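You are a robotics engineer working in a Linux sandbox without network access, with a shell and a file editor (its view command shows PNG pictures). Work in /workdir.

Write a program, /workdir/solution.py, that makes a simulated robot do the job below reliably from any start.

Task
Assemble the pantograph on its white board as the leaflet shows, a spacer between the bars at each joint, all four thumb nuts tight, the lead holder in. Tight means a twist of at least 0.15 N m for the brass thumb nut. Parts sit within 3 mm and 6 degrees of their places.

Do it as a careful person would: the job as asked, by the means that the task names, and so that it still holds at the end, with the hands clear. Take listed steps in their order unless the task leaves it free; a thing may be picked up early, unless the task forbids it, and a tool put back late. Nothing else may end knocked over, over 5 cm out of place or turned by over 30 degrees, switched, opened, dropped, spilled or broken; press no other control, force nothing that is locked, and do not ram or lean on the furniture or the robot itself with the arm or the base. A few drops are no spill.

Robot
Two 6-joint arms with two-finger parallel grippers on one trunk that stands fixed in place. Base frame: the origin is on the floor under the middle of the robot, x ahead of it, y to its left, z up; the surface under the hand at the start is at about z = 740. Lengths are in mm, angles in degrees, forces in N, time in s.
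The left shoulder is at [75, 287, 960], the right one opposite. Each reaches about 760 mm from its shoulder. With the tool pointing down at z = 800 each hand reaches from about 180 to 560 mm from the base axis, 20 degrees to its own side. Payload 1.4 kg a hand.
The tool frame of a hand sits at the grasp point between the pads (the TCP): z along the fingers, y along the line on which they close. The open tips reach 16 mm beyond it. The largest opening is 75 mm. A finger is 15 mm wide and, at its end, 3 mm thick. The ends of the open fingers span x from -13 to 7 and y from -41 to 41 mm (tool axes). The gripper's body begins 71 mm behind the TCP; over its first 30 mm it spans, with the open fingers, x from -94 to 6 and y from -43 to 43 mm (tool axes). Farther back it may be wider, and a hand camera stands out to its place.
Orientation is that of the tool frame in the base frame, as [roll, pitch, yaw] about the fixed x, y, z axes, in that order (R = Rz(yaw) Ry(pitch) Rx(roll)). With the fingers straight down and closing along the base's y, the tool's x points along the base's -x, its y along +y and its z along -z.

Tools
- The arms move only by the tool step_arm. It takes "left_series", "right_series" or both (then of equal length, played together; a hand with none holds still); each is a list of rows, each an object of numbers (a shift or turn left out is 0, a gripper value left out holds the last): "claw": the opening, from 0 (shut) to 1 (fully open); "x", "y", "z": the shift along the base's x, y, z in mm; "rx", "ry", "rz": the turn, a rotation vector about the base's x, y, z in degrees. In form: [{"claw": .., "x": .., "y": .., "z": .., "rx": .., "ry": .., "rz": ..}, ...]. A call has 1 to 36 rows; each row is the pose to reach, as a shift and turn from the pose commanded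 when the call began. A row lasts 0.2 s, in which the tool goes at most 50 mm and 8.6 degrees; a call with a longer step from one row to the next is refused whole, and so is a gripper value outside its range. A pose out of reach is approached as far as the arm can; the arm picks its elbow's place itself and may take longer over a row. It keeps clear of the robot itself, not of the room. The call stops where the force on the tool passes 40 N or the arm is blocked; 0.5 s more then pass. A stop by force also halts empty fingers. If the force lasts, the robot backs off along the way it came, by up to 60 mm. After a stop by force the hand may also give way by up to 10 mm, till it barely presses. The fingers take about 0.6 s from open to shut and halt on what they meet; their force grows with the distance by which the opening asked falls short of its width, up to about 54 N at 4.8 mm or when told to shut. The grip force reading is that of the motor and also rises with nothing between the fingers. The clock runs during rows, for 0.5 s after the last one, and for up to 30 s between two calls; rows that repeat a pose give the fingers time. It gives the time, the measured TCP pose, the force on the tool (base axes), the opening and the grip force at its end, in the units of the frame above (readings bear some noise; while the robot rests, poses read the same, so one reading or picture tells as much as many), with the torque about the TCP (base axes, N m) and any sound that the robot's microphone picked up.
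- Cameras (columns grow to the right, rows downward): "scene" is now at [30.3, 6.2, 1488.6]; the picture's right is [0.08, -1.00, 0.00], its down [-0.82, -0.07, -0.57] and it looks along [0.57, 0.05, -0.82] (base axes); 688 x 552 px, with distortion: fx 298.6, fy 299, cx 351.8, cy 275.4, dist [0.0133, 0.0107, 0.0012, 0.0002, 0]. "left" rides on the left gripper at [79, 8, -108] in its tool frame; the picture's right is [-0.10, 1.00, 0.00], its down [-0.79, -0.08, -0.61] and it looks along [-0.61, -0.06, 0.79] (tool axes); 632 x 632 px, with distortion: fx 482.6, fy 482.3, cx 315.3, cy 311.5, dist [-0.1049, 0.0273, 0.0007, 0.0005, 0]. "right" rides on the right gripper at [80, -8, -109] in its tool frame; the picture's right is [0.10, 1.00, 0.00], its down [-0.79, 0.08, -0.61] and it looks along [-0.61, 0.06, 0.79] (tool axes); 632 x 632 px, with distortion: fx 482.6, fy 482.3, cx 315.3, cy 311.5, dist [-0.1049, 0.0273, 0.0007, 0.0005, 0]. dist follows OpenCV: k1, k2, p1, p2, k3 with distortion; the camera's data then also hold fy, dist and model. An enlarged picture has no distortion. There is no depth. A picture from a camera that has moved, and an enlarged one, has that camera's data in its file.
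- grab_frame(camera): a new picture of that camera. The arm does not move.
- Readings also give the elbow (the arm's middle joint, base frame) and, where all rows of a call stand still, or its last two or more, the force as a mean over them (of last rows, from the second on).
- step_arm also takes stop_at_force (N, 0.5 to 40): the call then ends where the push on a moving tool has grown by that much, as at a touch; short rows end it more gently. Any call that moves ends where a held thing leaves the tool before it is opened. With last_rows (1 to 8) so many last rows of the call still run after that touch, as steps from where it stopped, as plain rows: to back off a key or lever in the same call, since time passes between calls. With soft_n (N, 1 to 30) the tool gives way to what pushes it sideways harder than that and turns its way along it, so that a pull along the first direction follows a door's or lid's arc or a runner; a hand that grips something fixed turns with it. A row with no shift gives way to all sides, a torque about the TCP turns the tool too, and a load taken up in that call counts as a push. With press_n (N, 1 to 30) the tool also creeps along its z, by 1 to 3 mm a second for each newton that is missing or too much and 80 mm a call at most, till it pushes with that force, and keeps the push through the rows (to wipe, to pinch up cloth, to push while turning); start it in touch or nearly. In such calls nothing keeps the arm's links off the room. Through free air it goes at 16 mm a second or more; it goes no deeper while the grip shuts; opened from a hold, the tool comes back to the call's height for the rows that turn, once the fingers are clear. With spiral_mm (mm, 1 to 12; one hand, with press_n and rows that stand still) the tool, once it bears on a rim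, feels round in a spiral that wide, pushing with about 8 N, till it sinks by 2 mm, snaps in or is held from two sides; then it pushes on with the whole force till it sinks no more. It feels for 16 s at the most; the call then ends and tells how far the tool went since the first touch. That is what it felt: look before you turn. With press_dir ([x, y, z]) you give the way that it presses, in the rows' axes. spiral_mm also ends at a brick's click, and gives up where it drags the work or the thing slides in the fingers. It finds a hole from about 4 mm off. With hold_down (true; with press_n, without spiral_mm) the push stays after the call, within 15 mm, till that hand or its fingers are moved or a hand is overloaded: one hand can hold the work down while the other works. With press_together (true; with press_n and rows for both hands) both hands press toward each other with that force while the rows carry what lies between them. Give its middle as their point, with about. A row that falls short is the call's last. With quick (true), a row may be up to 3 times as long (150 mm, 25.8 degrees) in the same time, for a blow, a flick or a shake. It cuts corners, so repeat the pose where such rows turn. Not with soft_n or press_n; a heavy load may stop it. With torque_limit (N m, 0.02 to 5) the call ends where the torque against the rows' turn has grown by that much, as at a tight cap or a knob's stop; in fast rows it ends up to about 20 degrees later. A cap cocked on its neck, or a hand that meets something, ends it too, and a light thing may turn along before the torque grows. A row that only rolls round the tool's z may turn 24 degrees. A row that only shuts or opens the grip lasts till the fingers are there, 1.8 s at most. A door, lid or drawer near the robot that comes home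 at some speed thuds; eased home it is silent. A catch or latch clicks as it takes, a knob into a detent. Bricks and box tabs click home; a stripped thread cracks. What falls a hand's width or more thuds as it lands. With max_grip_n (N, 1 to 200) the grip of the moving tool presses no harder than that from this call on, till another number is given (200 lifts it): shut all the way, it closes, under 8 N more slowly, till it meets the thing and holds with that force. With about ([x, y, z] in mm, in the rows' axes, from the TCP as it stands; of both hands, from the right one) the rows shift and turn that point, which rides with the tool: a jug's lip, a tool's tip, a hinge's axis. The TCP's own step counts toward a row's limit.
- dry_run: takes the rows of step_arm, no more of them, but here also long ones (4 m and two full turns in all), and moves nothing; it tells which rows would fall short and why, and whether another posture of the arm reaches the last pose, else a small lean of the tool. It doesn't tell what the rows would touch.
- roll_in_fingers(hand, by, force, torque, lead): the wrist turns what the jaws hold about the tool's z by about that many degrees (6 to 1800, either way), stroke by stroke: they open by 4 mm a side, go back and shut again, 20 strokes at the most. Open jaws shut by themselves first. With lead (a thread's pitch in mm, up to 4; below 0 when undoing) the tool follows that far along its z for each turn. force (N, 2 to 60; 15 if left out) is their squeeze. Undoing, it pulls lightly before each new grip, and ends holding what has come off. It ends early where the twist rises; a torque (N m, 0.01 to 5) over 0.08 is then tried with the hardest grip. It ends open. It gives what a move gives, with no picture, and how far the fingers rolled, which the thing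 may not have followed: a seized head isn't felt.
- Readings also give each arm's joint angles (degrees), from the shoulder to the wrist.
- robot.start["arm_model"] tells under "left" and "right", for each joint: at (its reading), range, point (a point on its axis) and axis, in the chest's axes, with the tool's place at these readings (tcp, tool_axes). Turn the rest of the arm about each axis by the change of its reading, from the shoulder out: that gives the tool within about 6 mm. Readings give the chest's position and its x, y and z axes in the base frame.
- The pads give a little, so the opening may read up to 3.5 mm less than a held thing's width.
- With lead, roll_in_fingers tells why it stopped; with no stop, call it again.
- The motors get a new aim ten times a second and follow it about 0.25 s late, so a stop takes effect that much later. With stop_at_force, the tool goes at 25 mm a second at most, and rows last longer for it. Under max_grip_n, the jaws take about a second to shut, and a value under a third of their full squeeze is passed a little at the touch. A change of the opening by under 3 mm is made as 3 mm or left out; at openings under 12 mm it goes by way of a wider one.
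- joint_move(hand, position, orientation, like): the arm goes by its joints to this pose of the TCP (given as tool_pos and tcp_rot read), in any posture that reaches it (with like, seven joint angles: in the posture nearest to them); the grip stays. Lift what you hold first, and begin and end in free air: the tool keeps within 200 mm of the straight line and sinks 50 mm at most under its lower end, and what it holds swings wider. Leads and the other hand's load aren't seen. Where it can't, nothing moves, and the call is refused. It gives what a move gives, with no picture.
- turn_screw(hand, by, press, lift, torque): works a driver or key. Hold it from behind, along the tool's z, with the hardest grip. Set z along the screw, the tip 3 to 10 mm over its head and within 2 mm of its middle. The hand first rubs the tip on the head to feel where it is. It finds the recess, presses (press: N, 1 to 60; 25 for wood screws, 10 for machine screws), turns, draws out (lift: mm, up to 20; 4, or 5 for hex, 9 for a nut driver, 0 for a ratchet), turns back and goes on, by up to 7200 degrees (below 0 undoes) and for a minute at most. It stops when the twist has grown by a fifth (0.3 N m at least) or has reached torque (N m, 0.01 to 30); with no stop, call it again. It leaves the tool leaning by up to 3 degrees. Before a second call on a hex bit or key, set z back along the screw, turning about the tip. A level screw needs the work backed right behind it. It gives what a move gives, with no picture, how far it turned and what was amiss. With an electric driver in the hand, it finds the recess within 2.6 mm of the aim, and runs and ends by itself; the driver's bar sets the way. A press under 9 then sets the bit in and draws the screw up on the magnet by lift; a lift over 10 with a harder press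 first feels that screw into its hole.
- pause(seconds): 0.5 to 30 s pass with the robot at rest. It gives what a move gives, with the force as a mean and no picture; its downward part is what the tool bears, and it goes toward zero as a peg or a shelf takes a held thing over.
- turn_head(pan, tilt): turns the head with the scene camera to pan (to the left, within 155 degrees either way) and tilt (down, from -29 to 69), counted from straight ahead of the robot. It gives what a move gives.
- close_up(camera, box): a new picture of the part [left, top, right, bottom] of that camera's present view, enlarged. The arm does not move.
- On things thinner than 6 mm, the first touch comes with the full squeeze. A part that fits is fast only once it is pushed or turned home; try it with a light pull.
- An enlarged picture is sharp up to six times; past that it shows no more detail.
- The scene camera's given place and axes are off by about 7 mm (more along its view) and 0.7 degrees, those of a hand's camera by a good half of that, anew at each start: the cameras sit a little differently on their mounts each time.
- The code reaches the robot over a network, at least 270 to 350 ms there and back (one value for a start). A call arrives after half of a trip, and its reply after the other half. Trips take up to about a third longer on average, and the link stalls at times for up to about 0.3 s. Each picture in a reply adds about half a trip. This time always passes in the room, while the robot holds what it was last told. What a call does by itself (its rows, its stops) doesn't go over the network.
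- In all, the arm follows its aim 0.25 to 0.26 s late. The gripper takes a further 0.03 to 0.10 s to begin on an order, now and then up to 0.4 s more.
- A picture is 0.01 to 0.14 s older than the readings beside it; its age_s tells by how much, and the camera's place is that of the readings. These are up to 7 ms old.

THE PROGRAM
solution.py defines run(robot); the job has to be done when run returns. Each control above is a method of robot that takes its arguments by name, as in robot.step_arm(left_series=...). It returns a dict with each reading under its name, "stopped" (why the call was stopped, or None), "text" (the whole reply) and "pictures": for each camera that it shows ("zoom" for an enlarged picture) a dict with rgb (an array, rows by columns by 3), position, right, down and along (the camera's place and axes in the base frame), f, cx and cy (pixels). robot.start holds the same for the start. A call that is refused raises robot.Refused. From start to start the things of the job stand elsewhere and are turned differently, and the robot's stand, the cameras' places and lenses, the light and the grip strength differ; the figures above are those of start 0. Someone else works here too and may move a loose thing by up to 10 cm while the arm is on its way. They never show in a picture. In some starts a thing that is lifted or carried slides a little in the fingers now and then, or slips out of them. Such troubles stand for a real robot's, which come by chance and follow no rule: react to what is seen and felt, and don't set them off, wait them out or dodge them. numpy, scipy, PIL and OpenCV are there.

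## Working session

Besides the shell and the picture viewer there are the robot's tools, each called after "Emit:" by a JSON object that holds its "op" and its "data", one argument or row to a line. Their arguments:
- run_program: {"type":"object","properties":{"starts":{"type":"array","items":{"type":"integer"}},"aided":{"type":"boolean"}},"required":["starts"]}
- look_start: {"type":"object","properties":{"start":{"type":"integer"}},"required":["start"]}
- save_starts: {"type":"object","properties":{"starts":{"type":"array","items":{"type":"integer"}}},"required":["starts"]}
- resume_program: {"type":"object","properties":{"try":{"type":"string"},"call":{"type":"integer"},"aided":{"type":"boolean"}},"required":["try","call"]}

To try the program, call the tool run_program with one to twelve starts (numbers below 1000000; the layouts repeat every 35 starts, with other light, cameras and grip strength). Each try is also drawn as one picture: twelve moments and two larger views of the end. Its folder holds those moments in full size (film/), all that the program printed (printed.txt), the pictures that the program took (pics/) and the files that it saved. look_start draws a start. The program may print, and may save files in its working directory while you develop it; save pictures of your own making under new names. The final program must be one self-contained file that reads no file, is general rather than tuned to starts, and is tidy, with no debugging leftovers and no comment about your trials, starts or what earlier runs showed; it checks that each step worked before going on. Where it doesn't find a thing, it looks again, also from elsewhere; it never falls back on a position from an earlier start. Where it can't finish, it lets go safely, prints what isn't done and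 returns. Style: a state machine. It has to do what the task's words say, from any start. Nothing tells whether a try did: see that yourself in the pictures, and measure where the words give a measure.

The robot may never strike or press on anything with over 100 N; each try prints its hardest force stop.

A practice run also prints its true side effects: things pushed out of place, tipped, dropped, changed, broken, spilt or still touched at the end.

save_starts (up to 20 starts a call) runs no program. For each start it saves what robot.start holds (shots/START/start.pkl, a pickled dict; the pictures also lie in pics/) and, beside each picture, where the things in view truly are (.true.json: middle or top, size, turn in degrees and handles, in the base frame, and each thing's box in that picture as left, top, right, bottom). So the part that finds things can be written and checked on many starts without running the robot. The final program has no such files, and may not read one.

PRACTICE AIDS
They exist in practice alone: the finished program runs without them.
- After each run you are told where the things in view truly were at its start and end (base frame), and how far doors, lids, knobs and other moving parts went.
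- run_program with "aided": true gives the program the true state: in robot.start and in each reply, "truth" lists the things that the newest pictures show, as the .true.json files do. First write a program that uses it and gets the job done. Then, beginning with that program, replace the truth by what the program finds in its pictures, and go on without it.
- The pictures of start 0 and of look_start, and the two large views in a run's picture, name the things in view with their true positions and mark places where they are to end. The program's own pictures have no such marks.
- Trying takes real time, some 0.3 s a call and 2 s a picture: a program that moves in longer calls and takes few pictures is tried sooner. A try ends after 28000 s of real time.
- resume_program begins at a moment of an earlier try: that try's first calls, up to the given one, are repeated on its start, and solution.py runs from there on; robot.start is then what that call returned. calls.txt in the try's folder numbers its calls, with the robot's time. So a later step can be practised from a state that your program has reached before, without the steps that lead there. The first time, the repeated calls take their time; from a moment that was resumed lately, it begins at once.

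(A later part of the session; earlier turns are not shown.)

```bash
cd /workdir; tail -n 200 /tmp/load.log | awk 'NR%8==0'; for s in 72 93 96 83 84 91 95 97 70 81 86 87; do echo "--- $s"; grep -E "==" runs/025_start$s/log.txt | tail -1; grep -E "TROUBLE|CRASH|END|STOPPED" runs/025_start$s/log.txt | cut -c1-170; done; head -1 runs/025_start72/log.txt
```

```text
03:47:36 15.41 8.91 5.19 19/186 7035 1849 2135
03:55:38 3.01 6.05 5.56 1/190 7088 2573 1410
04:03:39 2.33 2.60 3.97 4/190 7140 2753 1230
04:11:39 1.19 2.14 3.23 2/180 7212 2317 1667
04:19:39 0.63 0.94 2.17 1/172 7271 2412 1572
04:27:39 0.05 0.28 1.34 2/166 7330 2376 1608
04:35:39 0.00 0.07 0.80 1/168 7381 2219 1765
04:43:40 0.18 0.16 0.54 1/168 7431 2058 1926
04:51:40 0.31 0.15 0.36 2/166 7480 1883 2101
04:59:40 0.05 0.10 0.25 2/167 7529 1753 2231
05:07:40 0.12 0.12 0.19 2/154 7610 1306 2678
05:15:40 0.03 0.07 0.13 2/142 7679 910 3073
05:23:40 0.11 0.05 0.08 1/134 7749 552 3432
05:31:40 0.08 0.03 0.06 1/131 7798 556 3428
--- 72
[655 1650s] == FINISH real 4701 cpu 204
[270 576s] TROUBLE FETCH the spacer is not to be seen between the fingers
[656 1657s] END []
--- 93
[699 1761s] == FINISH real 5510 cpu 201
[700 1767s] END []
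--- 96
[730 1773s] == FINISH real 5434 cpu 218
[366 722s] TROUBLE FETCH the part slipped out of the fingers
[426 820s] TROUBLE RUN_DOWN the board is not where it was
[464 977s] TROUBLE RUN_DOWN the board is not where it was
[486 1044s] TROUBLE RUN_DOWN the board is not where it was
[731 1780s] END []
--- 83
[488 1022s] == RECOVER real 2101 cpu 220
[50 161s] TROUBLE CALIBRATE the right arm was stopped: stopped in row 7 (right hand): the force on the tool passed its limit at 40 N (the readings are from after the stop
[83 232s] TROUBLE CHECK the green pencil socket does not sit in its place
[436 904s] TROUBLE SEEK no spacer is to be found that can be taken to its place
[446 925s] TROUBLE FETCH the spacer is not where it was
[458 951s] TROUBLE FETCH the spacer is not where it was
[472 982s] TROUBLE SEEK no spacer is to be found that can be taken to its place
[480 1004s] TROUBLE SEEK no spacer is to be found that can be taken to its place
[488 1022s] TROUBLE SEEK no spacer is to be found that can be taken to its place
[488 1022s] STOPPED
[488 1022s] END ['spacer on the tracer joint', 'short pale bar from left to tracer', 'long blue bar from top to pencil', 'thumb nut on the top joint', 'thumb nut on the l
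--- 84
[269 841s] == RECOVER real 1840 cpu 423
[176 424s] TROUBLE FETCH the black pivot is not where it was
[196 567s] TROUBLE SEEK no black pivot is to be found that can be taken to its place
[212 621s] TROUBLE FETCH the black pivot is not where it was
[225 682s] TROUBLE FETCH the part slipped out of the fingers
[239 727s] TROUBLE SEEK no black pivot is to be found that can be taken to its place
[247 753s] TROUBLE SEEK no black pivot is to be found that can be taken to its place
[257 785s] TROUBLE SEEK no black pivot is to be found that can be taken to its place
[269 841s] TROUBLE SEEK no black pivot is to be found that can be taken to its place
[269 841s] STOPPED
[269 841s] END ['black pivot in the right pocket', 'long brown bar from anchor to top', 'short pale bar from tracer to right', 'spacer on the top joint', 'spacer on the l
--- 91
[733 1742s] == FINISH real 5532 cpu 220
[352 691s] TROUBLE FETCH the part slipped out of the fingers
[529 1100s] TROUBLE CARRY the part slipped out of the fingers
[734 1748s] END []
--- 95
[794 1959s] == FINISH real 5732 cpu 227
[296 628s] TROUBLE FETCH the spacer is not to be seen between the fingers
[333 696s] TROUBLE FETCH the fingers missed the spacer
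[795 1965s] END []
--- 97
[311 746s] == RECOVER real 1589 cpu 215
[84 224s] TROUBLE FETCH the fingers missed the red tracer pivot
[255 573s] TROUBLE FETCH the black pivot is not to be seen between the fingers
[258 579s] TROUBLE RECOVER the right arm was stopped: stopped in row 3 (right hand): the force on the tool passed its limit at 40 N (the readings are from after the stop)
[260 583s] TROUBLE RECOVER the right arm was stopped: stopped in row 3 (right hand): the force on the tool passed its limit at 40 N (the readings are from after the stop)
[262 589s] TROUBLE RECOVER the right arm was stopped: stopped in row 9 (right hand): the force on the tool passed its limit at 40 N (the readings are from after the stop)
[285 651s] TROUBLE FETCH the black pivot is not to be seen between the fingers
[299 688s] TROUBLE FETCH the black pivot is not where it was
[311 746s] TROUBLE FETCH the black pivot is not where it was
[311 746s] STOPPED
[311 746s] END ['black pivot in the right pocket', 'long brown bar from anchor to top', 'short pale bar from tracer to right', 'spacer on the top joint', 'spacer on the l
--- 70
[304 760s] == RECOVER real 1674 cpu 268
[243 553s] TROUBLE SEEK no black pivot is to be found that can be taken to its place
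[253 598s] TROUBLE FETCH the black pivot is not where it was
[271 690s] TROUBLE SEEK no black pivot is to be found that can be taken to its place
[287 753s] TROUBLE FETCH the black pivot is not where it was
[292 760s] TROUBLE SURVEY a mat is not to be seen
[296 760s] TROUBLE SURVEY a mat is not to be seen
[300 760s] TROUBLE SURVEY a mat is not to be seen
[304 760s] TROUBLE SURVEY a mat is not to be seen
[304 760s] STOPPED
[304 760s] END ['black pivot in the right pocket', 'long brown bar from anchor to top', 'short pale bar from tracer to right', 'spacer on the top joint', 'spacer on the l
--- 81
[837 2191s] == FINISH real 6494 cpu 292
[152 424s] TROUBLE FETCH the black pivot is not where it was
[162 452s] TROUBLE FETCH the black pivot is not where it was
[172 493s] TROUBLE FETCH the black pivot is not where it was
[838 2198s] END []
--- 86
[788 1723s] == RECOVER real 4563 cpu 253
[245 486s] TROUBLE INSERT the black pivot does not go in
[292 593s] TROUBLE FETCH the right arm was stopped: stopped in row 3 (right hand): the force on the tool passed its limit at 40 N (the readings are from after the stop); 
[304 622s] TROUBLE FETCH the black pivot is not where it was
[305 625s] TROUBLE SURVEY the right arm was stopped: stopped in row 4 (right hand): the force on the tool passed its limit at 40 N (the readings are from after the stop);
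[494 970s] TROUBLE FETCH the fingers missed the spacer
[509 996s] TROUBLE FETCH the fingers missed the spacer
[760 1622s] TROUBLE RUN_DOWN the left arm was stopped: stopped in row 4 (left hand): the force on the tool passed its limit at 41 N (the readings are from after the stop)
[788 1723s] TROUBLE RUN_DOWN the board is not where it was
[788 1723s] STOPPED
[788 1723s] END ['thumb nut on the left joint', 'thumb nut on the right joint', 'thumb nut on the tracer joint', 'lead holder in the socket']
--- 87
[697 1661s] == FINISH real 4891 cpu 211
[698 1669s] END []
[0 0s] {'OPENBLAS_NUM_THREADS': '1', 'OMP_NUM_THREADS': '1'} 2
```

View /workdir/runs/025_start93/film.png

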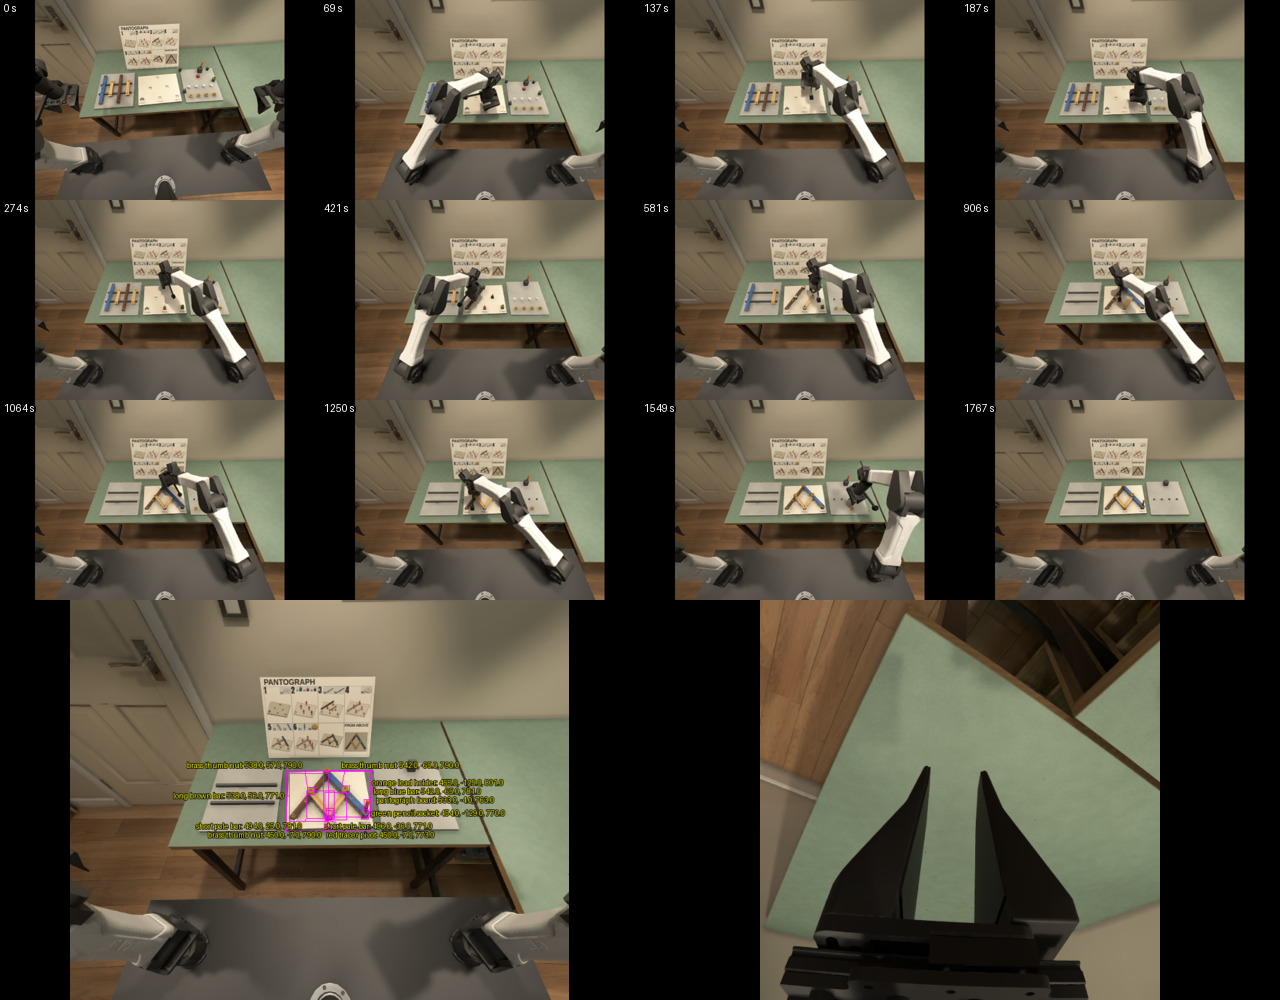

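```bash
cd /workdir
sed -n '/END/,$p' runs/025_start72/log.txt | cut -c1-200; echo; grep -E "TIGHTEN|stroke" runs/025_start93/log.txt | cut -c1-170 | awk '/TIGHTEN/{n=0} {n++; if (n<4 || /True/ || /TIGHTEN/ || $4>1900) print}' | head -90
```

```text
[656 1657s] END []
[658 1662s] board [-0.6  1.4 -0.3  0.   0.   0.3] 0.85 1370
[659 1665s] LADDER 0.25
[661 1670s]   stroke 2189.02 True F[-2.3, 1.4, 1.0] T[-0.05, 0.11, -0.02] gap 23.2 [0. 0. 0. 0. 0. 0.]
[661 1670s] LADDER 0.3
[663 1676s]   stroke 2195.82 True F[0.7, -0.5, 1.1] T[-0.04, -0.03, 0.0] gap 23.2 [0. 0. 0. 0. 0. 0.]
[663 1676s] LADDER 0.35
[665 1682s]   stroke 2201.72 True F[0.8, 0.9, 1.6] T[-0.04, -0.05, -0.04] gap 23.6 [0. 0. 0. 0. 0. 0.]
[665 1682s] LADDER 0.4
[667 1687s]   stroke 2206.91 True F[0.6, 0.8, 1.1] T[-0.07, -0.03, 0.04] gap 23.6 [0. 0. 0. 0. 0. 0.]
[667 1687s] LADDER 0.5
[669 1694s]   stroke 2218.41 True F[0.9, 0.9, 0.9] T[-0.03, 0.05, -0.06] gap 23.6 [0. 0. 0. 0. 0. 0.]
[669 1694s] LADDER 0.7
[671 1701s]   stroke 2243.32 True F[0.4, 0.5, 0.5] T[-0.1, 0.13, -0.11] gap 23.2 [0. 0. 0. 0. 0. 0.]

[417 806s] TIGHTEN thumb nut on the top joint right 21 48.0
[422 820s]   stroke 79.32 False F[-5.4, -4.1, 2.7] T[0.0, 0.04, 0.03] gap 23.4 [ 0.8  0.8  5.7 -0.3 -0.5  0.6]
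[424 829s]   stroke 158.89 False F[-7.6, -3.5, 4.3] T[-0.01, 0.09, 0.04] gap 23.7 [ 1.4  0.6  5.4 -0.3 -0.2  0.3]
[468 1014s]   stroke 1906.75 False F[-4.8, -3.1, 3.2] T[-0.02, 0.05, 0.05] gap 23.4 [ 0.6  1.   5.5  0.  -0.7  0.5]
[470 1025s]   stroke 1986.3 False F[-4.5, -2.6, 5.0] T[0.0, 0.04, 0.04] gap 23.4 [ 1.1  1.4  5.6 -0.4 -0.6  0.3]
[472 1035s]   stroke 2066.06 False F[-4.4, -2.2, 4.2] T[-0.04, 0.04, 0.04] gap 23.4 [ 1.   0.8  5.5 -0.  -0.5  0.3]
[474 1046s]   stroke 2145.24 False F[-5.1, -2.5, 2.9] T[-0.04, -0.03, 0.03] gap 23.7 [ 0.9  0.7  6.1 -0.2 -0.3  0.7]
[476 1054s]   stroke 2185.24 True F[-1.0, 0.7, 3.1] T[-0.04, 0.01, -0.08] gap 23.4 [0. 0. 0. 0. 0. 0.]
[476 1054s] == TIGHTEN real 3191 cpu 178
[478 1062s]   stroke 2195.7 True F[-1.8, -1.1, 2.4] T[-0.07, 0.02, -0.02] gap 23.7 [0. 0. 0. 0. 0. 0.]
[480 1066s]   stroke 2196.85 True F[-1.3, -0.7, -0.4] T[0.01, -0.05, -0.03] gap 23.4 [0. 0. 0. 0. 0. 0.]
[503 1102s] TIGHTEN thumb nut on the left joint right 24 35.0
[508 1114s]   stroke 91.79 False F[-4.1, -5.5, 2.1] T[0.01, 0.01, 0.08] gap 23.4 [ 1.6  1.   2.2  0.4 -0.7  0.3]
[510 1122s]   stroke 183.3 False F[-3.8, -2.9, 3.5] T[0.03, 0.01, 0.03] gap 23.4 [ 2.5  0.5  3.2  0.2 -0.6  0.6]
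[548 1284s]   stroke 1924.97 False F[1.2, 1.5, 3.8] T[-0.02, 0.04, 0.08] gap 23.4 [ 2.6  0.9  5.5  0.4 -0.6  0.5]
[550 1293s]   stroke 2016.75 False F[-3.9, -3.4, 3.2] T[0.02, 0.0, 0.02] gap 23.4 [ 2.3  0.6  4.8  0.5 -0.6  0.3]
[552 1303s]   stroke 2108.46 False F[-4.8, -5.0, 2.9] T[-0.01, -0.01, 0.04] gap 23.4 [ 2.5  0.6  5.2  0.1 -0.8  0.3]
[554 1314s]   stroke 2199.9 False F[-3.1, -4.4, 1.9] T[0.02, -0.12, 0.06] gap 23.4 [ 2.9  0.4  5.  -0.2 -0.7  0.6]
[556 1321s]   stroke 2204.87 True F[-3.8, -2.5, -0.4] T[0.1, 0.0, -0.06] gap 23.4 [0. 0. 0. 0. 0. 0.]
[556 1321s] == TIGHTEN real 4113 cpu 185
[558 1331s]   stroke 2222.69 True F[-1.7, 0.1, 0.7] T[0.05, 0.02, 0.02] gap 23.4 [0. 0. 0. 0. 0. 0.]
[560 1335s]   stroke 2223.89 True F[1.7, 1.1, 1.7] T[-0.03, 0.0, -0.08] gap 23.4 [0. 0. 0. 0. 0. 0.]
[583 1369s] TIGHTEN thumb nut on the right joint right 40 20.0
[588 1382s]   stroke 155.63 False F[1.3, 1.1, 1.4] T[0.03, 0.02, 0.07] gap 23.4 [ 2.1  2.   1.7  0.7 -0.6  0.8]
[590 1392s]   stroke 311.49 False F[5.4, 2.8, 2.8] T[-0.03, -0.01, 0.07] gap 23.7 [ 2.   2.8  1.   0.8 -0.8  0.5]
[612 1506s]   stroke 2023.22 False F[-3.5, -1.8, 3.3] T[-0.01, -0.03, 0.05] gap 23.7 [ 1.6  2.1  2.   0.2 -0.7  0.7]
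[614 1520s]   stroke 2178.31 False F[-5.9, -2.1, 4.7] T[-0.03, -0.15, 0.04] gap 23.4 [ 2.2  0.7  1.1  0.1 -0.5  1.1]
[616 1527s]   stroke 2186.16 True F[-5.6, -1.0, 0.6] T[-0.05, -0.1, -0.06] gap 23.4 [0. 0. 0. 0. 0. 0.]
[616 1527s] == TIGHTEN real 4839 cpu 191
[618 1536s]   stroke 2201.85 True F[2.8, 1.4, 1.8] T[-0.06, 0.15, 0.02] gap 23.4 [0. 0. 0. 0. 0. 0.]
[620 1541s]   stroke 2202.75 True F[1.5, -0.4, 2.2] T[-0.03, -0.14, -0.05] gap 23.4 [0. 0. 0. 0. 0. 0.]
[643 1575s] TIGHTEN thumb nut on the tracer joint right 55 10.0
[648 1590s]   stroke 215.4 False F[-3.5, -2.8, 2.8] T[-0.05, -0.08, 0.08] gap 23.4 [ 0.8 -0.   1.4  0.2 -0.2  0.6]
[650 1602s]   stroke 431.02 False F[-3.3, -1.7, 4.3] T[-0.03, -0.06, 0.03] gap 23.7 [ 0.4  0.5  2.4  0.2 -0.4  0.6]
[664 1678s]   stroke 1940.52 False F[2.8, 2.6, 5.4] T[-0.02, -0.05, 0.04] gap 23.4 [ 1.   1.   2.7  0.2 -0.2  0.5]
[666 1693s]   stroke 2156.07 False F[-4.7, -3.0, 3.5] T[0.04, -0.37, 0.09] gap 23.7 [ 0.9  0.2  1.7  0.1 -0.2  0.9]
[668 1703s]   stroke 2180.84 True F[-0.2, -0.2, 2.0] T[-0.17, 0.21, -0.06] gap 23.7 [0. 0. 0. 0. 0. 0.]
[668 1703s] == TIGHTEN real 5342 cpu 196
[670 1712s]   stroke 2198.23 True F[0.8, 1.1, 2.0] T[-0.03, -0.11, -0.02] gap 23.4 [0. 0. 0. 0. 0. 0.]
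[672 1716s]   stroke 2199.35 True F[-1.6, -0.8, -0.2] T[-0.06, 0.15, -0.05] gap 23.4 [0. 0. 0. 0. 0. 0.]
```

```bash
cd /workdir; for s in 72 93 96 91 95 81 87; do echo "--- $s"; awk '/== TIGHTEN/{t=1; printf "\n"} /== (CHOOSE|RECOVER|RUN_DOWN)/{t=0} /stroke/{ if(t) printf "%s%s ", $4, substr($5,1,1); else last=$4 } /== TIGHTEN/{printf "rd %s: ", last}' runs/025_start$s/log.txt; echo; done
```

```text
--- 72

rd 2177.14: 2198.0T 2198.84T 
rd 2174.89: 2189.89T 2191.19T 
rd 2174.57: 2192.59T 2193.59T 
rd 2168.32: 2182.82T 2184.12T 
--- 93

rd 2185.24: 2195.7T 2196.85T 
rd 2204.87: 2222.69T 2223.89T 
rd 2186.16: 2201.85T 2202.75T 
rd 2180.84: 2198.23T 2199.35T 
--- 96

rd 1824.53: 1856.4F 1887.77F 1918.99F 1950.54F 
rd 2020.07: 2051.46F 2083.01F 2114.09F 2145.34F 
rd 2188.08: 2201.05T 2202.68T 
rd 761.3: 793.18F 824.56F 856.14F 887.52F 
rd 2111.58: 2143.45F 2174.33F 2197.13T 2198.23T 
rd 2187.51: 2207.0T 2208.12T 
rd 2179.91: 2200.5T 2201.58T 
--- 91

rd 2187.9: 2203.27T 2234.76F 2234.99T 2235.12T 
rd 2175.81: 2190.58T 2192.08T 
rd 2112.23: 2143.68F 2174.53F 2191.23T 2208.45T 
rd 2119.33: 2150.71F 2181.43F 2193.43T 2194.35T 
--- 95

rd 2195.51: 2209.39T 2210.73T 
rd 2176.96: 2191.99T 2193.5T 
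rd 2185.58: 2203.46T 2204.31T 
rd 2170.8: 2185.36T 2187.55T 
--- 81

rd 2206.23: 2218.22T 2219.27T 
rd 2171.06: 2201.99F 2202.53T 2202.98T 
rd 2180.34: 2200.1T 2201.0T 
rd 2171.57: 2190.5T 2191.18T 
--- 87

rd 2212.45: 2212.75T 2212.67T 
rd 1904.43: 1936.0F 1967.27F 1998.54F 2030.0F 
rd 2139.91: 2138.11T 2169.67F 2192.32T 2193.32T 
rd 2175.34: 2187.87T 2189.47T 
rd 2174.21: 2187.94T 2189.34T 
```

```bash
cd /workdir; grep -vE "seen|sight|settle" runs/025_start86/log.txt | awk -F'[][ ]' '$2>=195 && $2<=345' | cut -c1-210
```

```text
[196 420s] board [-0.   0.4  0.2 -0.1 -0.   0. ] 0.89 489
[196 420s]   line (2.3, 0) 5.12 [[-0.6, -0.6, -0.8], [-0.6, -0.6, -0.8]] [ 0.1 -0.  -0.1]
[198 423s] board [ 0.1 -0.3  0.2 -0.  -0.  -0. ] 0.9 525
[198 423s]   line (2.3, 0) 5.12 [[-0.0, 0.1, 0.6], [-0.0, 0.1, 0.6]] [0.1 0.1 0.3]
[199 425s]   step 0.0 over 5.42 off [ 3.   2.5  5.4  0.3 -0.2  0.3] F[1.1, 1.5, 5.1] T[-0.09, 0.1, -0.01] gap 4.1
[201 427s] load black pivot [ 0.  -0.  -0.   0.1  0.   0.1] 0.79 311 truth [531.0, 63.0, 780.0] tilt 0 yaw 88.0 d [-1.3  1.1  0.5] mytilt 0.0
[202 427s] board [ 0.3  0.5  1.  -0.  -0.   0.1] 0.89 483
[202 427s]   line (-2.3, 0) 5.42 [[3.1, 2.0, -2.3], [3.1, 2.0, -2.3]] [0.  0.  0.1]
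[204 430s] board [-0.2 -0.1  0.4 -0.  -0.  -0. ] 0.89 529
[204 430s]   line (-2.3, 0) 5.42 [[-0.4, 0.0, 0.8], [-0.4, 0.0, 0.8]] [-0.1  0.2  0. ]
[205 433s]   step 0.0 over 4.25 off [-0.9 -1.3  4.3  0.   0.  -0.1] F[-0.2, 1.0, 3.0] T[-0.01, 0.02, 0.0] gap 4.1
[207 435s] load black pivot [-0.  -0.   0.   0.  -0.   0.1] 0.8 311 truth [528.0, 61.0, 781.0] tilt 0 yaw 88.0 d [-0.7  0.7  0.7] mytilt 0.1
[208 435s] board [ 0.  -0.2  0.5 -0.  -0.  -0. ] 0.89 520
[208 435s]   line (1.2, 1) 4.25 [[-1.1, -2.5, 0.4], [-1.1, -2.5, 0.4]] [-0.   0.1 -0.1]
[210 438s] board [ 0.  -0.2 -0.1 -0.1 -0.  -0. ] 0.88 543
[210 438s]   line (1.2, 1) 4.25 [[0.1, 0.6, 3.6], [0.1, 0.6, 3.6]] [-0.  0. -0.]
[212 441s] board [-0.4  0.1 -0.2 -0.1  0.   0.1] 0.89 510
[212 441s]   line (1.2, 1) 4.25 [[0.1, 0.4, 0.4], [0.1, 0.4, 0.4]] [ 0.1 -0.  -0.1]
[213 444s]   step 0.0 over 4.6 off [-0.2  1.6  4.6  0.  -0.  -0. ] F[-1.6, -1.0, 6.0] T[0.0, 0.11, 0.02] gap 4.1
[215 445s] load black pivot [ 0.  -0.  -0.   0.   0.   0.1] 0.79 311 truth [529.0, 64.0, 780.0] tilt 0 yaw 88.0 d [-0.3 -0.1 -0.4] mytilt 0.1
[216 445s] board [ 0.3 -0.3  0.3 -0.  -0.  -0. ] 0.92 494
[216 445s]   line (-1.2, -1) 4.6 [[0.7, 2.8, -1.7], [0.7, 2.8, -1.7]] [ 0. -0. -0.]
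[218 449s] board [ 0.1  0.2  0.3 -0.  -0.  -0. ] 0.9 520
[218 449s]   line (-1.2, -1) 4.6 [[-1.2, 0.5, 0.6], [-1.2, 0.5, 0.6]] [-0.   0.1 -0.1]
[220 452s] board [-0.4  0.1 -0.1 -0.1  0.   0. ] 0.91 522
[220 452s]   line (-1.2, -1) 4.6 [[1.0, 0.4, 1.9], [1.0, 0.4, 1.9]] [ 0.1  0.  -0.1]
[222 454s] board [ 0.6 -0.3  0.3 -0.   0.   0. ] 0.91 507
[222 454s]   line (-1.2, -1) 4.6 [[-0.5, 0.4, -2.0], [-0.5, 0.4, -2.0]] [-0.2 -0.2  0.2]
[224 457s] board [-0.5  0.  -0.  -0.1 -0.  -0.1] 0.89 532
[224 457s]   line (-1.2, -1) 4.6 [[0.4, 0.5, 1.6], [0.4, 0.5, 1.6]] [ 0.1 -0.1  0.1]
[226 460s] board [ 0.  -0.1  0.2 -0.   0.   0.1] 0.89 506
[226 460s]   line (-1.2, -1) 4.6 [[0.1, -1.1, -1.4], [0.1, -1.1, -1.4]] [-0.   0.  -0.1]
[227 463s]   step 0.0 over 4.44 off [ 0.1 -1.5  4.4  0.2 -0.1 -0.1] F[-0.9, -0.4, 7.9] T[-0.01, 0.06, 0.01] gap 4.1
[229 464s] load black pivot [ 0.  -0.  -0.   0.   0.   0.1] 0.75 311 truth [529.0, 60.0, 779.0] tilt 0 yaw 88.0 d [-1.3  1.1  0.8] mytilt 0.1
[230 464s] board [ 0.   0.1  0.5 -0.  -0.  -0. ] 0.89 503
[230 464s]   line (1.2, -1) 4.44 [[-1.9, -1.8, -1.7], [-1.9, -1.8, -1.7]] [ 0.1 -0.1 -0.1]
[232 468s] board [ 0.2 -0.  -0.2 -0.1  0.  -0. ] 0.91 516
[232 468s]   line (1.2, -1) 4.44 [[0.1, -0.5, 1.5], [0.1, -0.5, 1.5]] [ 0.1 -0.1 -0.1]
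[233 471s]   step 0.0 over 5.57 off [ 3.   1.5  5.6  0.2 -0.3 -0.2] F[-2.8, -3.4, 3.1] T[-0.03, 0.03, -0.02] gap 4.1
[235 472s] load black pivot [-0.  -0.   0.   0.   0.   0.1] 0.84 311 truth [531.0, 61.0, 781.0] tilt 0 yaw 88.0 d [-1.9  1.7  0.6] mytilt 0.2
[236 472s] board [-0.2  1.   0.7 -0.  -0.   0. ] 0.9 489
[236 472s]   line (-1.2, 1) 5.57 [[2.9, -1.3, -1.1], [2.9, -1.3, -1.1]] [-0.2  0.1 -0.2]
[238 476s] board [ 0.6 -0.7  0.8 -0.  -0.1 -0.1] 0.93 484
[238 476s]   line (-1.2, 1) 5.57 [[-1.3, -0.9, -0.4], [-1.3, -0.9, -0.4]] [-0.   0.1  0. ]
[240 479s] board [-0.3  0.1  0.1 -0.  -0.  -0.1] 0.87 543
[240 479s]   line (-1.2, 1) 5.57 [[0.6, 1.3, 2.7], [0.6, 1.3, 2.7]] [ 0.1 -0.1  0.1]
[242 482s] board [-0.1 -0.4  0.1 -0.1 -0.   0.1] 0.9 523
[242 482s]   line (-1.2, 1) 5.57 [[0.7, -0.3, -0.4], [0.7, -0.3, -0.4]] [ 0.1 -0.  -0. ]
[243 485s]   step 0.0 over 3.63 off [-1.3  0.1  3.6  0.1  0.  -0.1] F[-4.9, -3.3, 3.4] T[-0.01, 0.01, 0.02] gap 4.1
[245 486s] load black pivot [-0.  -0.   0.  -0.  -0.   0.1] 0.79 311 truth [528.0, 62.0, 778.0] tilt 0 yaw 88.0 d [-0.8  1.3  0.5] mytilt 0.1
[245 486s] TROUBLE INSERT the black pivot does not go in
[245 486s] == RECOVER real 1207 cpu 131
[249 497s] == SURVEY real 1223 cpu 132
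[252 504s] board 0.93 1111 [-1.1 -0.7 -0.  -0.   0.  -0. ]
[255 504s] == CHOOSE real 1247 cpu 135
[255 504s] == FETCH real 1248 cpu 136
[255 504s] FETCH black pivot in the left pocket right cost 1.41 at [ 562.5 -165.4  760.7] lean 28.62 width 20 skew 0 slack 0.0 roll -0.07
[257 517s] loose black pivot [ 4.9 -2.7 -0.2  6.   2.9 -3.5] 0.47 381 truth [557.0, -150.0, 758.0] tilt 68 yaw -69.0 d [-1.3 -0.4  9.3] mytilt 61.8
[259 520s] == CHOOSE real 1271 cpu 139
[259 520s] == FETCH real 1272 cpu 139
[259 520s] FETCH black pivot in the left pocket right cost 1.56 at [ 622.6 -291.8  758. ] lean 34.99 width 6 skew 0 slack 0.0 roll 0.0
[261 531s] loose black pivot [ 2.1 -0.9  0.1  0.  -0.  -3.7] 0.75 448 truth [615.0, -287.0, 772.0] tilt 0 yaw 48.0 d [ 1.4 -0.6  0.6] mytilt 0.1
[261 531s] == CHOOSE real 1285 cpu 140
[261 531s] == FETCH real 1285 cpu 140
[261 531s] FETCH black pivot in the left pocket right cost 1.91 at [ 624.7 -292.7  758.1] lean 35.0 width 6 skew 0 slack 0.0 roll 0.0
[263 535s] loose black pivot [-3.2 -0.6 -0.2  0.   0.   1. ] 0.82 448 truth [615.0, -287.0, 772.0] tilt 0 yaw 48.0 d [-1.8 -1.2  0.5] mytilt 0.1
[266 540s] gripped 4.1 [-0.2  1.   1.  -0.3  0.1 -0.2]
[268 542s] load black pivot [-0.   0.4  1.3  0.3  1.2 -1.1] 0.9 252 truth [616.0, -286.0, 826.0] tilt 1 yaw 49.0 d [-1.3 -1.8 -0.5] mytilt 1.7
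[268 542s] == CARRY real 1305 cpu 141
[268 542s] CARRY True [532.5  56.7 759. ] lean 36.25
[270 548s] load black pivot [-0.1 -0.2  0.2 -0.1  0.1  0. ] 0.89 254 truth [527.0, 58.0, 826.0] tilt 2 yaw 180.0 d [0.8 3.2 0.3] mytilt 0.3
[270 548s] == INSERT real 1318 cpu 141
[271 548s] board [ 0.7  1.5  0.5  0.1 -0.   0.6] 0.84 1270
[271 548s]   line (0, 0) 6.0 [[-1.0, -3.3, 43.3], [-1.0, -3.3, 43.3]] [-0.3  0.3 -0.8]
[273 553s] board [ 0.4 -2.3 -0.3 -0.  -0.1 -0.5] 0.89 1026
[273 553s]   line (0, 0) 6.0 [[0.6, 2.4, 2.4], [0.6, 2.4, 2.4]] [ 0.1 -0.1  0.6]
[275 556s] board [ 1.5 -0.2 -0.  -0.  -0.   0.5] 0.85 1064
[275 556s]   line (0, 0) 6.0 [[-2.0, 0.6, -1.2], [-2.0, 0.6, -1.2]] [-0.   0.  -0.5]
[277 559s] board [-1.2  0.4 -0.2 -0.  -0.1 -0.5] 0.91 1047
[277 559s]   line (0, 0) 6.0 [[1.7, 0.4, 1.7], [1.7, 0.4, 1.7]] [-0.1  0.1  0.4]
[279 562s] board [ 0.5  0.4 -0.2 -0.   0.   0.5] 0.89 1066
[279 562s]   line (0, 0) 6.0 [[0.0, 0.2, 1.0], [0.0, 0.2, 1.0]] [ 0.2 -0.3 -0.1]
[280 566s]   step 0.0 over 2.24 off [-1.9  1.6  2.2  0.3  0.  -0.1] F[-2.9, -1.6, -0.1] T[0.02, 0.01, -0.05] gap 4.1
[281 567s]   pressed [-1.9  1.5  0.3  0.2  0.1 -0.2] F[-3.2, -1.8, 1.3] T[0.01, -0.02, -0.01] gap 4.1
[284 571s] == CHECK real 1361 cpu 144
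[285 571s] mounted black pivot [-0.5  0.5 -0.3 -0.3 -0.   0. ] 0.9 323 truth [528.0, 62.0, 773.0] tilt 0 yaw -180.0 d [-0.4  1.5  0.2] mytilt 0.3
[285 571s] == CHOOSE real 1364 cpu 144
[285 571s] == FETCH real 1364 cpu 145
[285 571s] FETCH black pivot in the right pocket right cost 4.2 at [ 568.  -170.1  753.6] lean 19.2 width 6 skew 0 slack 0.0 roll -0.05
[287 578s] loose black pivot [ 7.4  4.2  0.4  2.4 -2.3  0.2] 0.78 378 truth [557.0, -150.0, 758.0] tilt 68 yaw -69.0 d [2.6 2.2 1.5] mytilt 67.6
[287 578s] == CHOOSE real 1373 cpu 145
[287 578s] == FETCH real 1374 cpu 145
[287 578s] FETCH black pivot in the right pocket right cost 3.7 at [ 575.3 -165.9  754. ] lean 21.64 width 6 skew 0 slack 0.0 roll 0.0
[289 581s] loose black pivot [-8.6  1.1 -0.2 -0.5 -2.1  0.9] 0.18 378 truth [557.0, -150.0, 758.0] tilt 68 yaw -69.0 d [-6.3  3.4  1. ] mytilt 68.9
[291 583s] == CHOOSE real 1388 cpu 149
[291 583s] == FETCH real 1393 cpu 153
[291 583s] FETCH black pivot in the right pocket right cost 22.72 at [ 719.9 -541.1  750. ] lean 51.1 width 6 skew 24 slack 3.0 roll 0.34
[292 593s] TEXT step_arm ['stopped in row 3 (right hand): the force on the tool passed its limit at 40 N (the readings are from after the stop); the commanded pose is now the measured one']
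[292 593s] TROUBLE FETCH the right arm was stopped: stopped in row 3 (right hand): the force on the tool passed its limit at 40 N (the readings are from after the stop); the commanded pose is now the measured o
[292 593s] == RECOVER real 1401 cpu 153
[294 595s] == SURVEY real 1405 cpu 153
[297 602s] board 0.94 1177 [-1.1 -0.7 -0.  -0.   0.  -0. ]
[300 602s] == CHOOSE real 1435 cpu 159
[300 602s] == FETCH real 1442 cpu 163
[300 602s] FETCH black pivot in the right pocket right cost 22.69 at [ 719.9 -541.1  750. ] lean 51.1 width 6 skew 24 slack 3.0 roll 0.34
[302 620s] loose black pivot [-9.4 -9.6  0.1 -0.  -0.   3.1] 0.23 288 truth [557.0, -150.0, 758.0] tilt 68 yaw -67.0 d [ 147.3 -410.1   -7.9] mytilt 90.0
[304 622s] TROUBLE FETCH the black pivot is not where it was
[304 622s] == RECOVER real 1458 cpu 163
[304 622s] == SURVEY real 1458 cpu 163
[305 625s] TEXT step_arm ['stopped in row 4 (right hand): the force on the tool passed its limit at 40 N (the readings are from after the stop); the commanded pose is now the measured one']
[305 625s] TROUBLE SURVEY the right arm was stopped: stopped in row 4 (right hand): the force on the tool passed its limit at 40 N (the readings are from after the stop); the commanded pose is now the measured 
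[305 625s] == RECOVER real 1461 cpu 163
[305 625s] == SURVEY real 1461 cpu 163
[308 632s] board 0.95 1177 [-1.1 -0.7 -0.  -0.   0.  -0. ]
[311 632s] == CHOOSE real 1486 cpu 169
[311 632s] == SEEK real 1486 cpu 169
[313 645s] == CHOOSE real 1515 cpu 182
[313 645s] == FETCH real 1516 cpu 182
[313 645s] FETCH black pivot in the right pocket right cost 1.65 at [ 566.  -168.9  757.9] lean 17.82 width 20 skew 0 slack 0.0 roll -0.16
[315 664s] loose black pivot [ 1.9  1.2  0.1 -0.3  1.7 -2. ] 0.54 446 truth [557.0, -150.0, 758.0] tilt 68 yaw -67.0 d [-1.4 -0.6  7.4] mytilt 59.3
[317 666s] == CHOOSE real 1541 cpu 184
[317 666s] == FETCH real 1542 cpu 184
[317 666s] FETCH black pivot in the right pocket right cost 5.26 at [ 568.1 -168.8  752.7] lean 22.61 width 6 skew 0 slack 0.0 roll 0.01
[319 675s] loose black pivot [ 0.6  0.6 -0.1  1.2 -0.3  0.8] 0.83 378 truth [557.0, -150.0, 758.0] tilt 68 yaw -67.0 d [-0.3  0.   0.2] mytilt 67.6
[324 684s] gripped 3.9 [ 0.2 -0.1  0.8  0.1 -0.2  0.1]
[326 686s] load black pivot [ 0.2 -0.1  0.6 -2.3 -2.6  1.6] 1.0 52 truth [559.0, -149.0, 827.0] tilt 70 yaw -79.0 d [-0.4  0.8  0.3] mytilt 70.4
[326 686s] == CARRY real 1568 cpu 185
[326 686s] CARRY True [531.7 -65.3 759. ] lean 48.65
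[328 690s] load black pivot [ 0.2 -0.  -0.1 -0.  -0.1  0.1] 1.0 54 truth [528.0, -60.0, 831.0] tilt 1 yaw -91.0 d [0.7 0.1 1. ] mytilt 0.8
[328 690s] == INSERT real 1578 cpu 185
[329 690s] board [ 1.4  0.9  0.9  0.   0.  -0.2] 0.74 631
[329 690s]   line (0, 0) 6.0 [[1.4, -2.0, 48.6], [1.4, -2.0, 48.6]] [-0.8 -0.  -0.4]
[331 695s] board [-0.8  0.   0.8  0.  -0.  -0.2] 0.79 743
[331 695s]   line (0, 0) 6.0 [[0.8, -0.6, 1.0], [0.8, -0.6, 1.0]] [-0.2 -0.1  0.3]
[333 698s] board [ 0.3 -0.6  0.9  0.  -0.  -0.1] 0.78 746
[333 698s]   line (0, 0) 6.0 [[0.1, 0.9, -0.5], [0.1, 0.9, -0.5]] [-0.  -0.1 -0.1]
[335 700s] board [-0.2  0.4  0.7  0.  -0.   0. ] 0.8 742
[335 700s]   line (0, 0) 6.0 [[0.4, -0.0, 0.0], [0.4, -0.0, 0.0]] [ 0.  -0.2 -0.1]
[336 704s]   step 0.0 over 2.95 off [-1.8  1.4  2.9  0.9  0.3  0.1] F[-0.7, -2.6, 3.8] T[-0.04, 0.07, -0.03] gap 3.9
[337 705s]   pressed [-1.9  1.6  3.5  1.3  0.3 -0. ] F[-0.3, -1.3, 3.6] T[-0.09, 0.09, 0.02] gap 3.9
[340 709s] == CHECK real 1615 cpu 186
[341 709s] mounted black pivot [-0.7  2.2  0.2 -0.  -0.1  0.2] 0.69 193 truth [526.0, -59.0, 773.0] tilt 0 yaw -91.0 d [-0.8  2.1  0.7] mytilt 0.2
[341 709s] == CHOOSE real 1617 cpu 187
[341 709s] == FETCH real 1618 cpu 187
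[341 709s] FETCH long brown bar from anchor to top left cost 0.19 at [506.8 269.1 766. ] lean 9.99 width 22 skew 0 slack 0.0 roll 0.0
[344 721s] loose long brown bar [-2.  -0.   0.2 -0.   0.  -0.1] 1.0 435 truth [503.0, 275.0, 764.0] tilt 0 yaw 0.0 d [-3.2 -0.4  0.2] mytilt 0.0
```

```bash
cd /workdir; grep -vE "seen|settle" runs/025_start86/log.txt | awk -F'[][ ]' '$2>=0 && $2<=185' | grep -E "error|mount |FETCH|load|step|pressed|mounted|gripped|CARRY T" | cut -c1-210; ls runs/025_start86 | grep ov_01 | tr '\n' ' '
```

```text
[13 63s] left mount [ 1.4 -4.4  1.6 -0.  -0.2  0.1] 0.78 300
[29 104s] left error [10.7 -8.8  0.2 -0.2 -0.6 -0.   0.   0.4 -0.4  2.2  2.   3.3  0.   0.   0.1  0.3  0.3  0.   1.2 -0.3 -0.2 -0.1  0.2 -0. ] {'scene': array([184., 171., 156.]), 'left': array([180., 165., 149
[35 123s] right mount [ 4.8  2.2 -1.7  0.1 -0.   0. ] 0.83 300
[51 168s] right error [16.1 -9.3 -2.1  0.2 -1.  -0.3 -0.3  0.8 -0.4  3.  -2.5 -1.5  0.   0.   0.1  0.2  0.4  0.   0.3  0.3 -0.3 -0.2 -0.  -0.1] {'scene': array([184., 171., 156.]), 'left': array([180., 165., 14
[54 175s] == FETCH real 477 cpu 80
[54 175s] FETCH green pencil socket in the pencil pocket right cost 0.23 at [ 556.  -360.7  763. ] lean 10.1 width 20 skew 0 slack 0.0 roll 0.0
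[59 192s] gripped 19.3 [-0.1 -0.8  1.1  0.  -0.   0. ]
[61 193s] load green pencil socket [-0.9 -0.1  0.6  0.   0.3 -0.1] 0.88 348 truth [548.0, -355.0, 825.0] tilt 0 yaw 51.0 d [-2.8  0.4 -0.5] mytilt 0.2
[61 193s] CARRY True [ 441.3 -125.8  764. ] lean 10.28
[63 199s] load green pencil socket [-0.2  0.   0.3  0.   0.1 -0.1] 0.84 348 truth [435.0, -122.0, 824.0] tilt 0 yaw 89.0 d [-1.7  2.2 -0.3] mytilt 0.5
[69 212s]   step 0.0 over -0.05 off [ 0.1  0.6 -0.  -0.   0.   0.3] F[-1.0, -0.5, 1.4] T[-0.02, -0.03, 0.03] gap 19.3
[70 214s]   pressed [ 0.6  0.4 -0.6 -0.   0.2  0.3] F[-2.3, -2.4, 2.6] T[0.03, 0.01, 0.0] gap 19.3
[74 218s] mounted green pencil socket [ 0.1 -0.1 -0.  -0.4  0.1  0.3] 0.9 362 truth [435.0, -119.0, 770.0] tilt 0 yaw 90.0 d [0.  0.5 0.5] mytilt 0.4
[74 218s] == FETCH real 565 cpu 91
[74 218s] FETCH red tracer pivot in the tracer pocket right cost 0.43 at [ 609.4 -439.5  758. ] lean 20.02 width 6 skew 0 slack 0.0 roll -0.0
[79 233s] gripped 4.1 [-0.5  0.1  0.4  0.   0.1 -0.2]
[81 235s] load red tracer pivot [ 0.3 -0.1  1.2  0.  -0.1 -0. ] 0.56 296 truth [602.0, -434.0, 829.0] tilt 0 yaw 58.0 d [-0.3 -0.8 -1.3] mytilt 0.3
[81 235s] CARRY True [441.   -3.8 759. ] lean 19.94
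[83 243s] load red tracer pivot [-0.1  0.   0.2  0.  -0.   0. ] 0.62 296 truth [435.0, 0.0, 829.0] tilt 1 yaw 86.0 d [ 1.  2. -1.] mytilt 0.3
[89 255s]   step 0.0 over 2.52 off [ 1.4  0.7  2.5 -0.   0.3  0. ] F[-2.3, -1.9, 4.5] T[0.0, 0.0, 0.01] gap 4.1
[90 257s]   pressed [1.2 0.9 1.9 0.1 0.2 0.1] F[-0.9, 0.1, 7.5] T[-0.02, 0.02, 0.02] gap 4.1
[94 261s] mounted red tracer pivot [ 0.4  0.2 -0.  -0.4  0.2  0. ] 0.65 345 truth [437.0, 2.0, 773.0] tilt 0 yaw 89.0 d [0.5 1.8 0.5] mytilt 0.4
[94 261s] == FETCH real 652 cpu 99
[94 261s] FETCH black pivot in the top pocket right cost 1.43 at [ 652. -241.  758.] lean 40.08 width 6 skew 0 slack 0.0 roll 0.0
[99 272s] gripped 4.1 [-0.2  0.1  0.4 -0.1 -0.1 -0. ]
[101 274s] load black pivot [-0.7 -0.   0.2  0.   0.   0. ] 0.58 306 truth [645.0, -236.0, 826.0] tilt 0 yaw -105.0 d [-0.4 -0.8 -0.5] mytilt 0.2
[101 274s] CARRY True [621.7  -5.5 759. ] lean 40.01
[103 278s] load black pivot [-0. -0.  0.  0.  0.  0.] 0.59 306 truth [616.0, 0.0, 829.0] tilt 0 yaw -93.0 d [ 1.9  0.9 -0.6] mytilt 0.4
[109 289s]   step 0.0 over 3.28 off [ 0.2  1.1  3.3  0.4  0.3 -0.1] F[-5.4, -4.0, 5.4] T[0.02, 0.08, 0.04] gap 4.1
[111 290s] load black pivot [ 0.7 -0.   0.3  0.   0.1 -0.1] 0.45 320 truth [617.0, 0.0, 779.0] tilt 0 yaw -93.0 d [ 0.5  0.6 -1.3] mytilt 0.4
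[117 301s]   step 0.0 over 3.18 off [ 0.4  0.7  3.2  0.3 -0.  -0.1] F[-0.9, -0.7, 4.9] T[-0.02, 0.07, -0.04] gap 4.1
[118 302s]   pressed [ 0.1  1.2  2.1  0.3 -0.  -0.1] F[-1.8, -0.7, 5.4] T[-0.05, 0.1, 0.02] gap 4.1
[122 307s] mounted black pivot [ 0.6  0.4  0.1 -0.1  0.1  0.1] 0.73 346 truth [617.0, 0.0, 773.0] tilt 0 yaw -91.0 d [0.7 0.8 0.6] mytilt 0.2
[122 307s] == FETCH real 748 cpu 105
[122 307s] FETCH black pivot in the left pocket right cost 1.17 at [ 622.3 -291.2  758. ] lean 35.01 width 6 skew 0 slack 0.0 roll 0.0
[128 319s] gripped 4.1 [-0.6 -0.2  0.1 -0.3  0.1 -0. ]
[130 320s] load black pivot [-0.1 -0.2  0.1 -0.   0.1 -0.1] 0.7 309 truth [614.0, -287.0, 827.0] tilt 1 yaw 50.0 d [-2.4  0.8 -0.4] mytilt 0.5
[130 320s] CARRY True [533.6  55.7 759. ] lean 35.09
[132 325s] load black pivot [ 0.1 -0.1 -0.3 -0.1  0.1 -0.1] 0.72 309 truth [526.0, 60.0, 827.0] tilt 0 yaw 88.0 d [-0.6  2.4  0.6] mytilt 0.2
[145 349s]   step 0.0 over 5.31 off [ 2.8  1.8  5.3  0.4 -0.6  0.1] F[-1.0, -1.3, 2.9] T[-0.03, 0.03, 0.01] gap 4.1
[147 350s] load black pivot [ 0.2  0.   0.4 -0.  -0.   0.1] 0.78 311 truth [531.0, 62.0, 780.0] tilt 0 yaw 88.0 d [-1.7  1.1  0.9] mytilt 0.4
[153 360s]   step 0.0 over 5.21 off [-0.2 -0.3  5.2 -0.   0.   0.1] F[-2.2, -1.0, 3.5] T[-0.02, 0.01, -0.01] gap 4.1
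[155 361s] load black pivot [ 0.  -0.   0.   0.  -0.   0.1] 0.79 311 truth [530.0, 62.0, 780.0] tilt 0 yaw 88.0 d [-1.2 -0.1  0.2] mytilt 0.1
[163 375s]   step 0.0 over 5.39 off [ 3.7  2.8  5.4  0.4 -0.5 -0.1] F[-0.4, 0.1, 4.9] T[-0.05, 0.08, -0.02] gap 4.1
[165 376s] load black pivot [-0.  -0.   0.   0.  -0.   0.1] 0.78 311 truth [531.0, 62.0, 780.0] tilt 0 yaw 88.0 d [-0.8  1.5  0.2] mytilt 0.2
[173 389s]   step 0.0 over 3.98 off [-0.5 -1.2  4.  -0.   0.   0.3] F[-1.4, 1.9, 6.3] T[-0.03, 0.07, 0.0] gap 4.1
[175 390s] load black pivot [ 0.5  0.  -0.   0.1 -0.   0. ] 0.81 314 truth [528.0, 61.0, 778.0] tilt 0 yaw 88.0 d [-0.7  0.7  0.2] mytilt 0.1
[181 400s]   step 0.0 over 5.02 off [ 2.4  2.4  5.   0.2 -0.5  0.3] F[-0.8, 1.6, 5.6] T[-0.07, 0.09, 0.03] gap 4.1
[183 401s] load black pivot [-0.5 -0.  -0.   0.1 -0.   0.1] 0.81 311 truth [530.0, 63.0, 780.0] tilt 0 yaw 88.0 d [-1.   1.1  0.1] mytilt 0.3
ov_0101.jpg ov_0103.jpg ov_0104.jpg ov_0106.jpg ov_0108.jpg ov_0111.jpg ov_0112.jpg ov_0114.jpg ov_0116.jpg ov_0122.jpg ov_0124.jpg ov_0130.jpg ov_0132.jpg ov_0133.jpg ov_0135.jpg ov_0137.jpg ov_0139.jpg ov_0141.jpg ov_0143.jpg ov_0147.jpg ov_0148.jpg ov_0150.jpg ov_0152.jpg ov_0155.jpg ov_0156.jpg ov_0158.jpg ov_0160.jpg ov_0162.jpg ov_0165.jpg ov_0166.jpg ov_0168.jpg ov_0170.jpg ov_0172.jpg ov_0175.jpg ov_0176.jpg ov_0178.jpg ov_0180.jpg ov_0183.jpg ov_0184.jpg ov_0186.jpg ov_0188.jpg ov_0191.jpg ov_0192.jpg ov_0194.jpg ov_0196.jpg ov_0198.jpg 
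```

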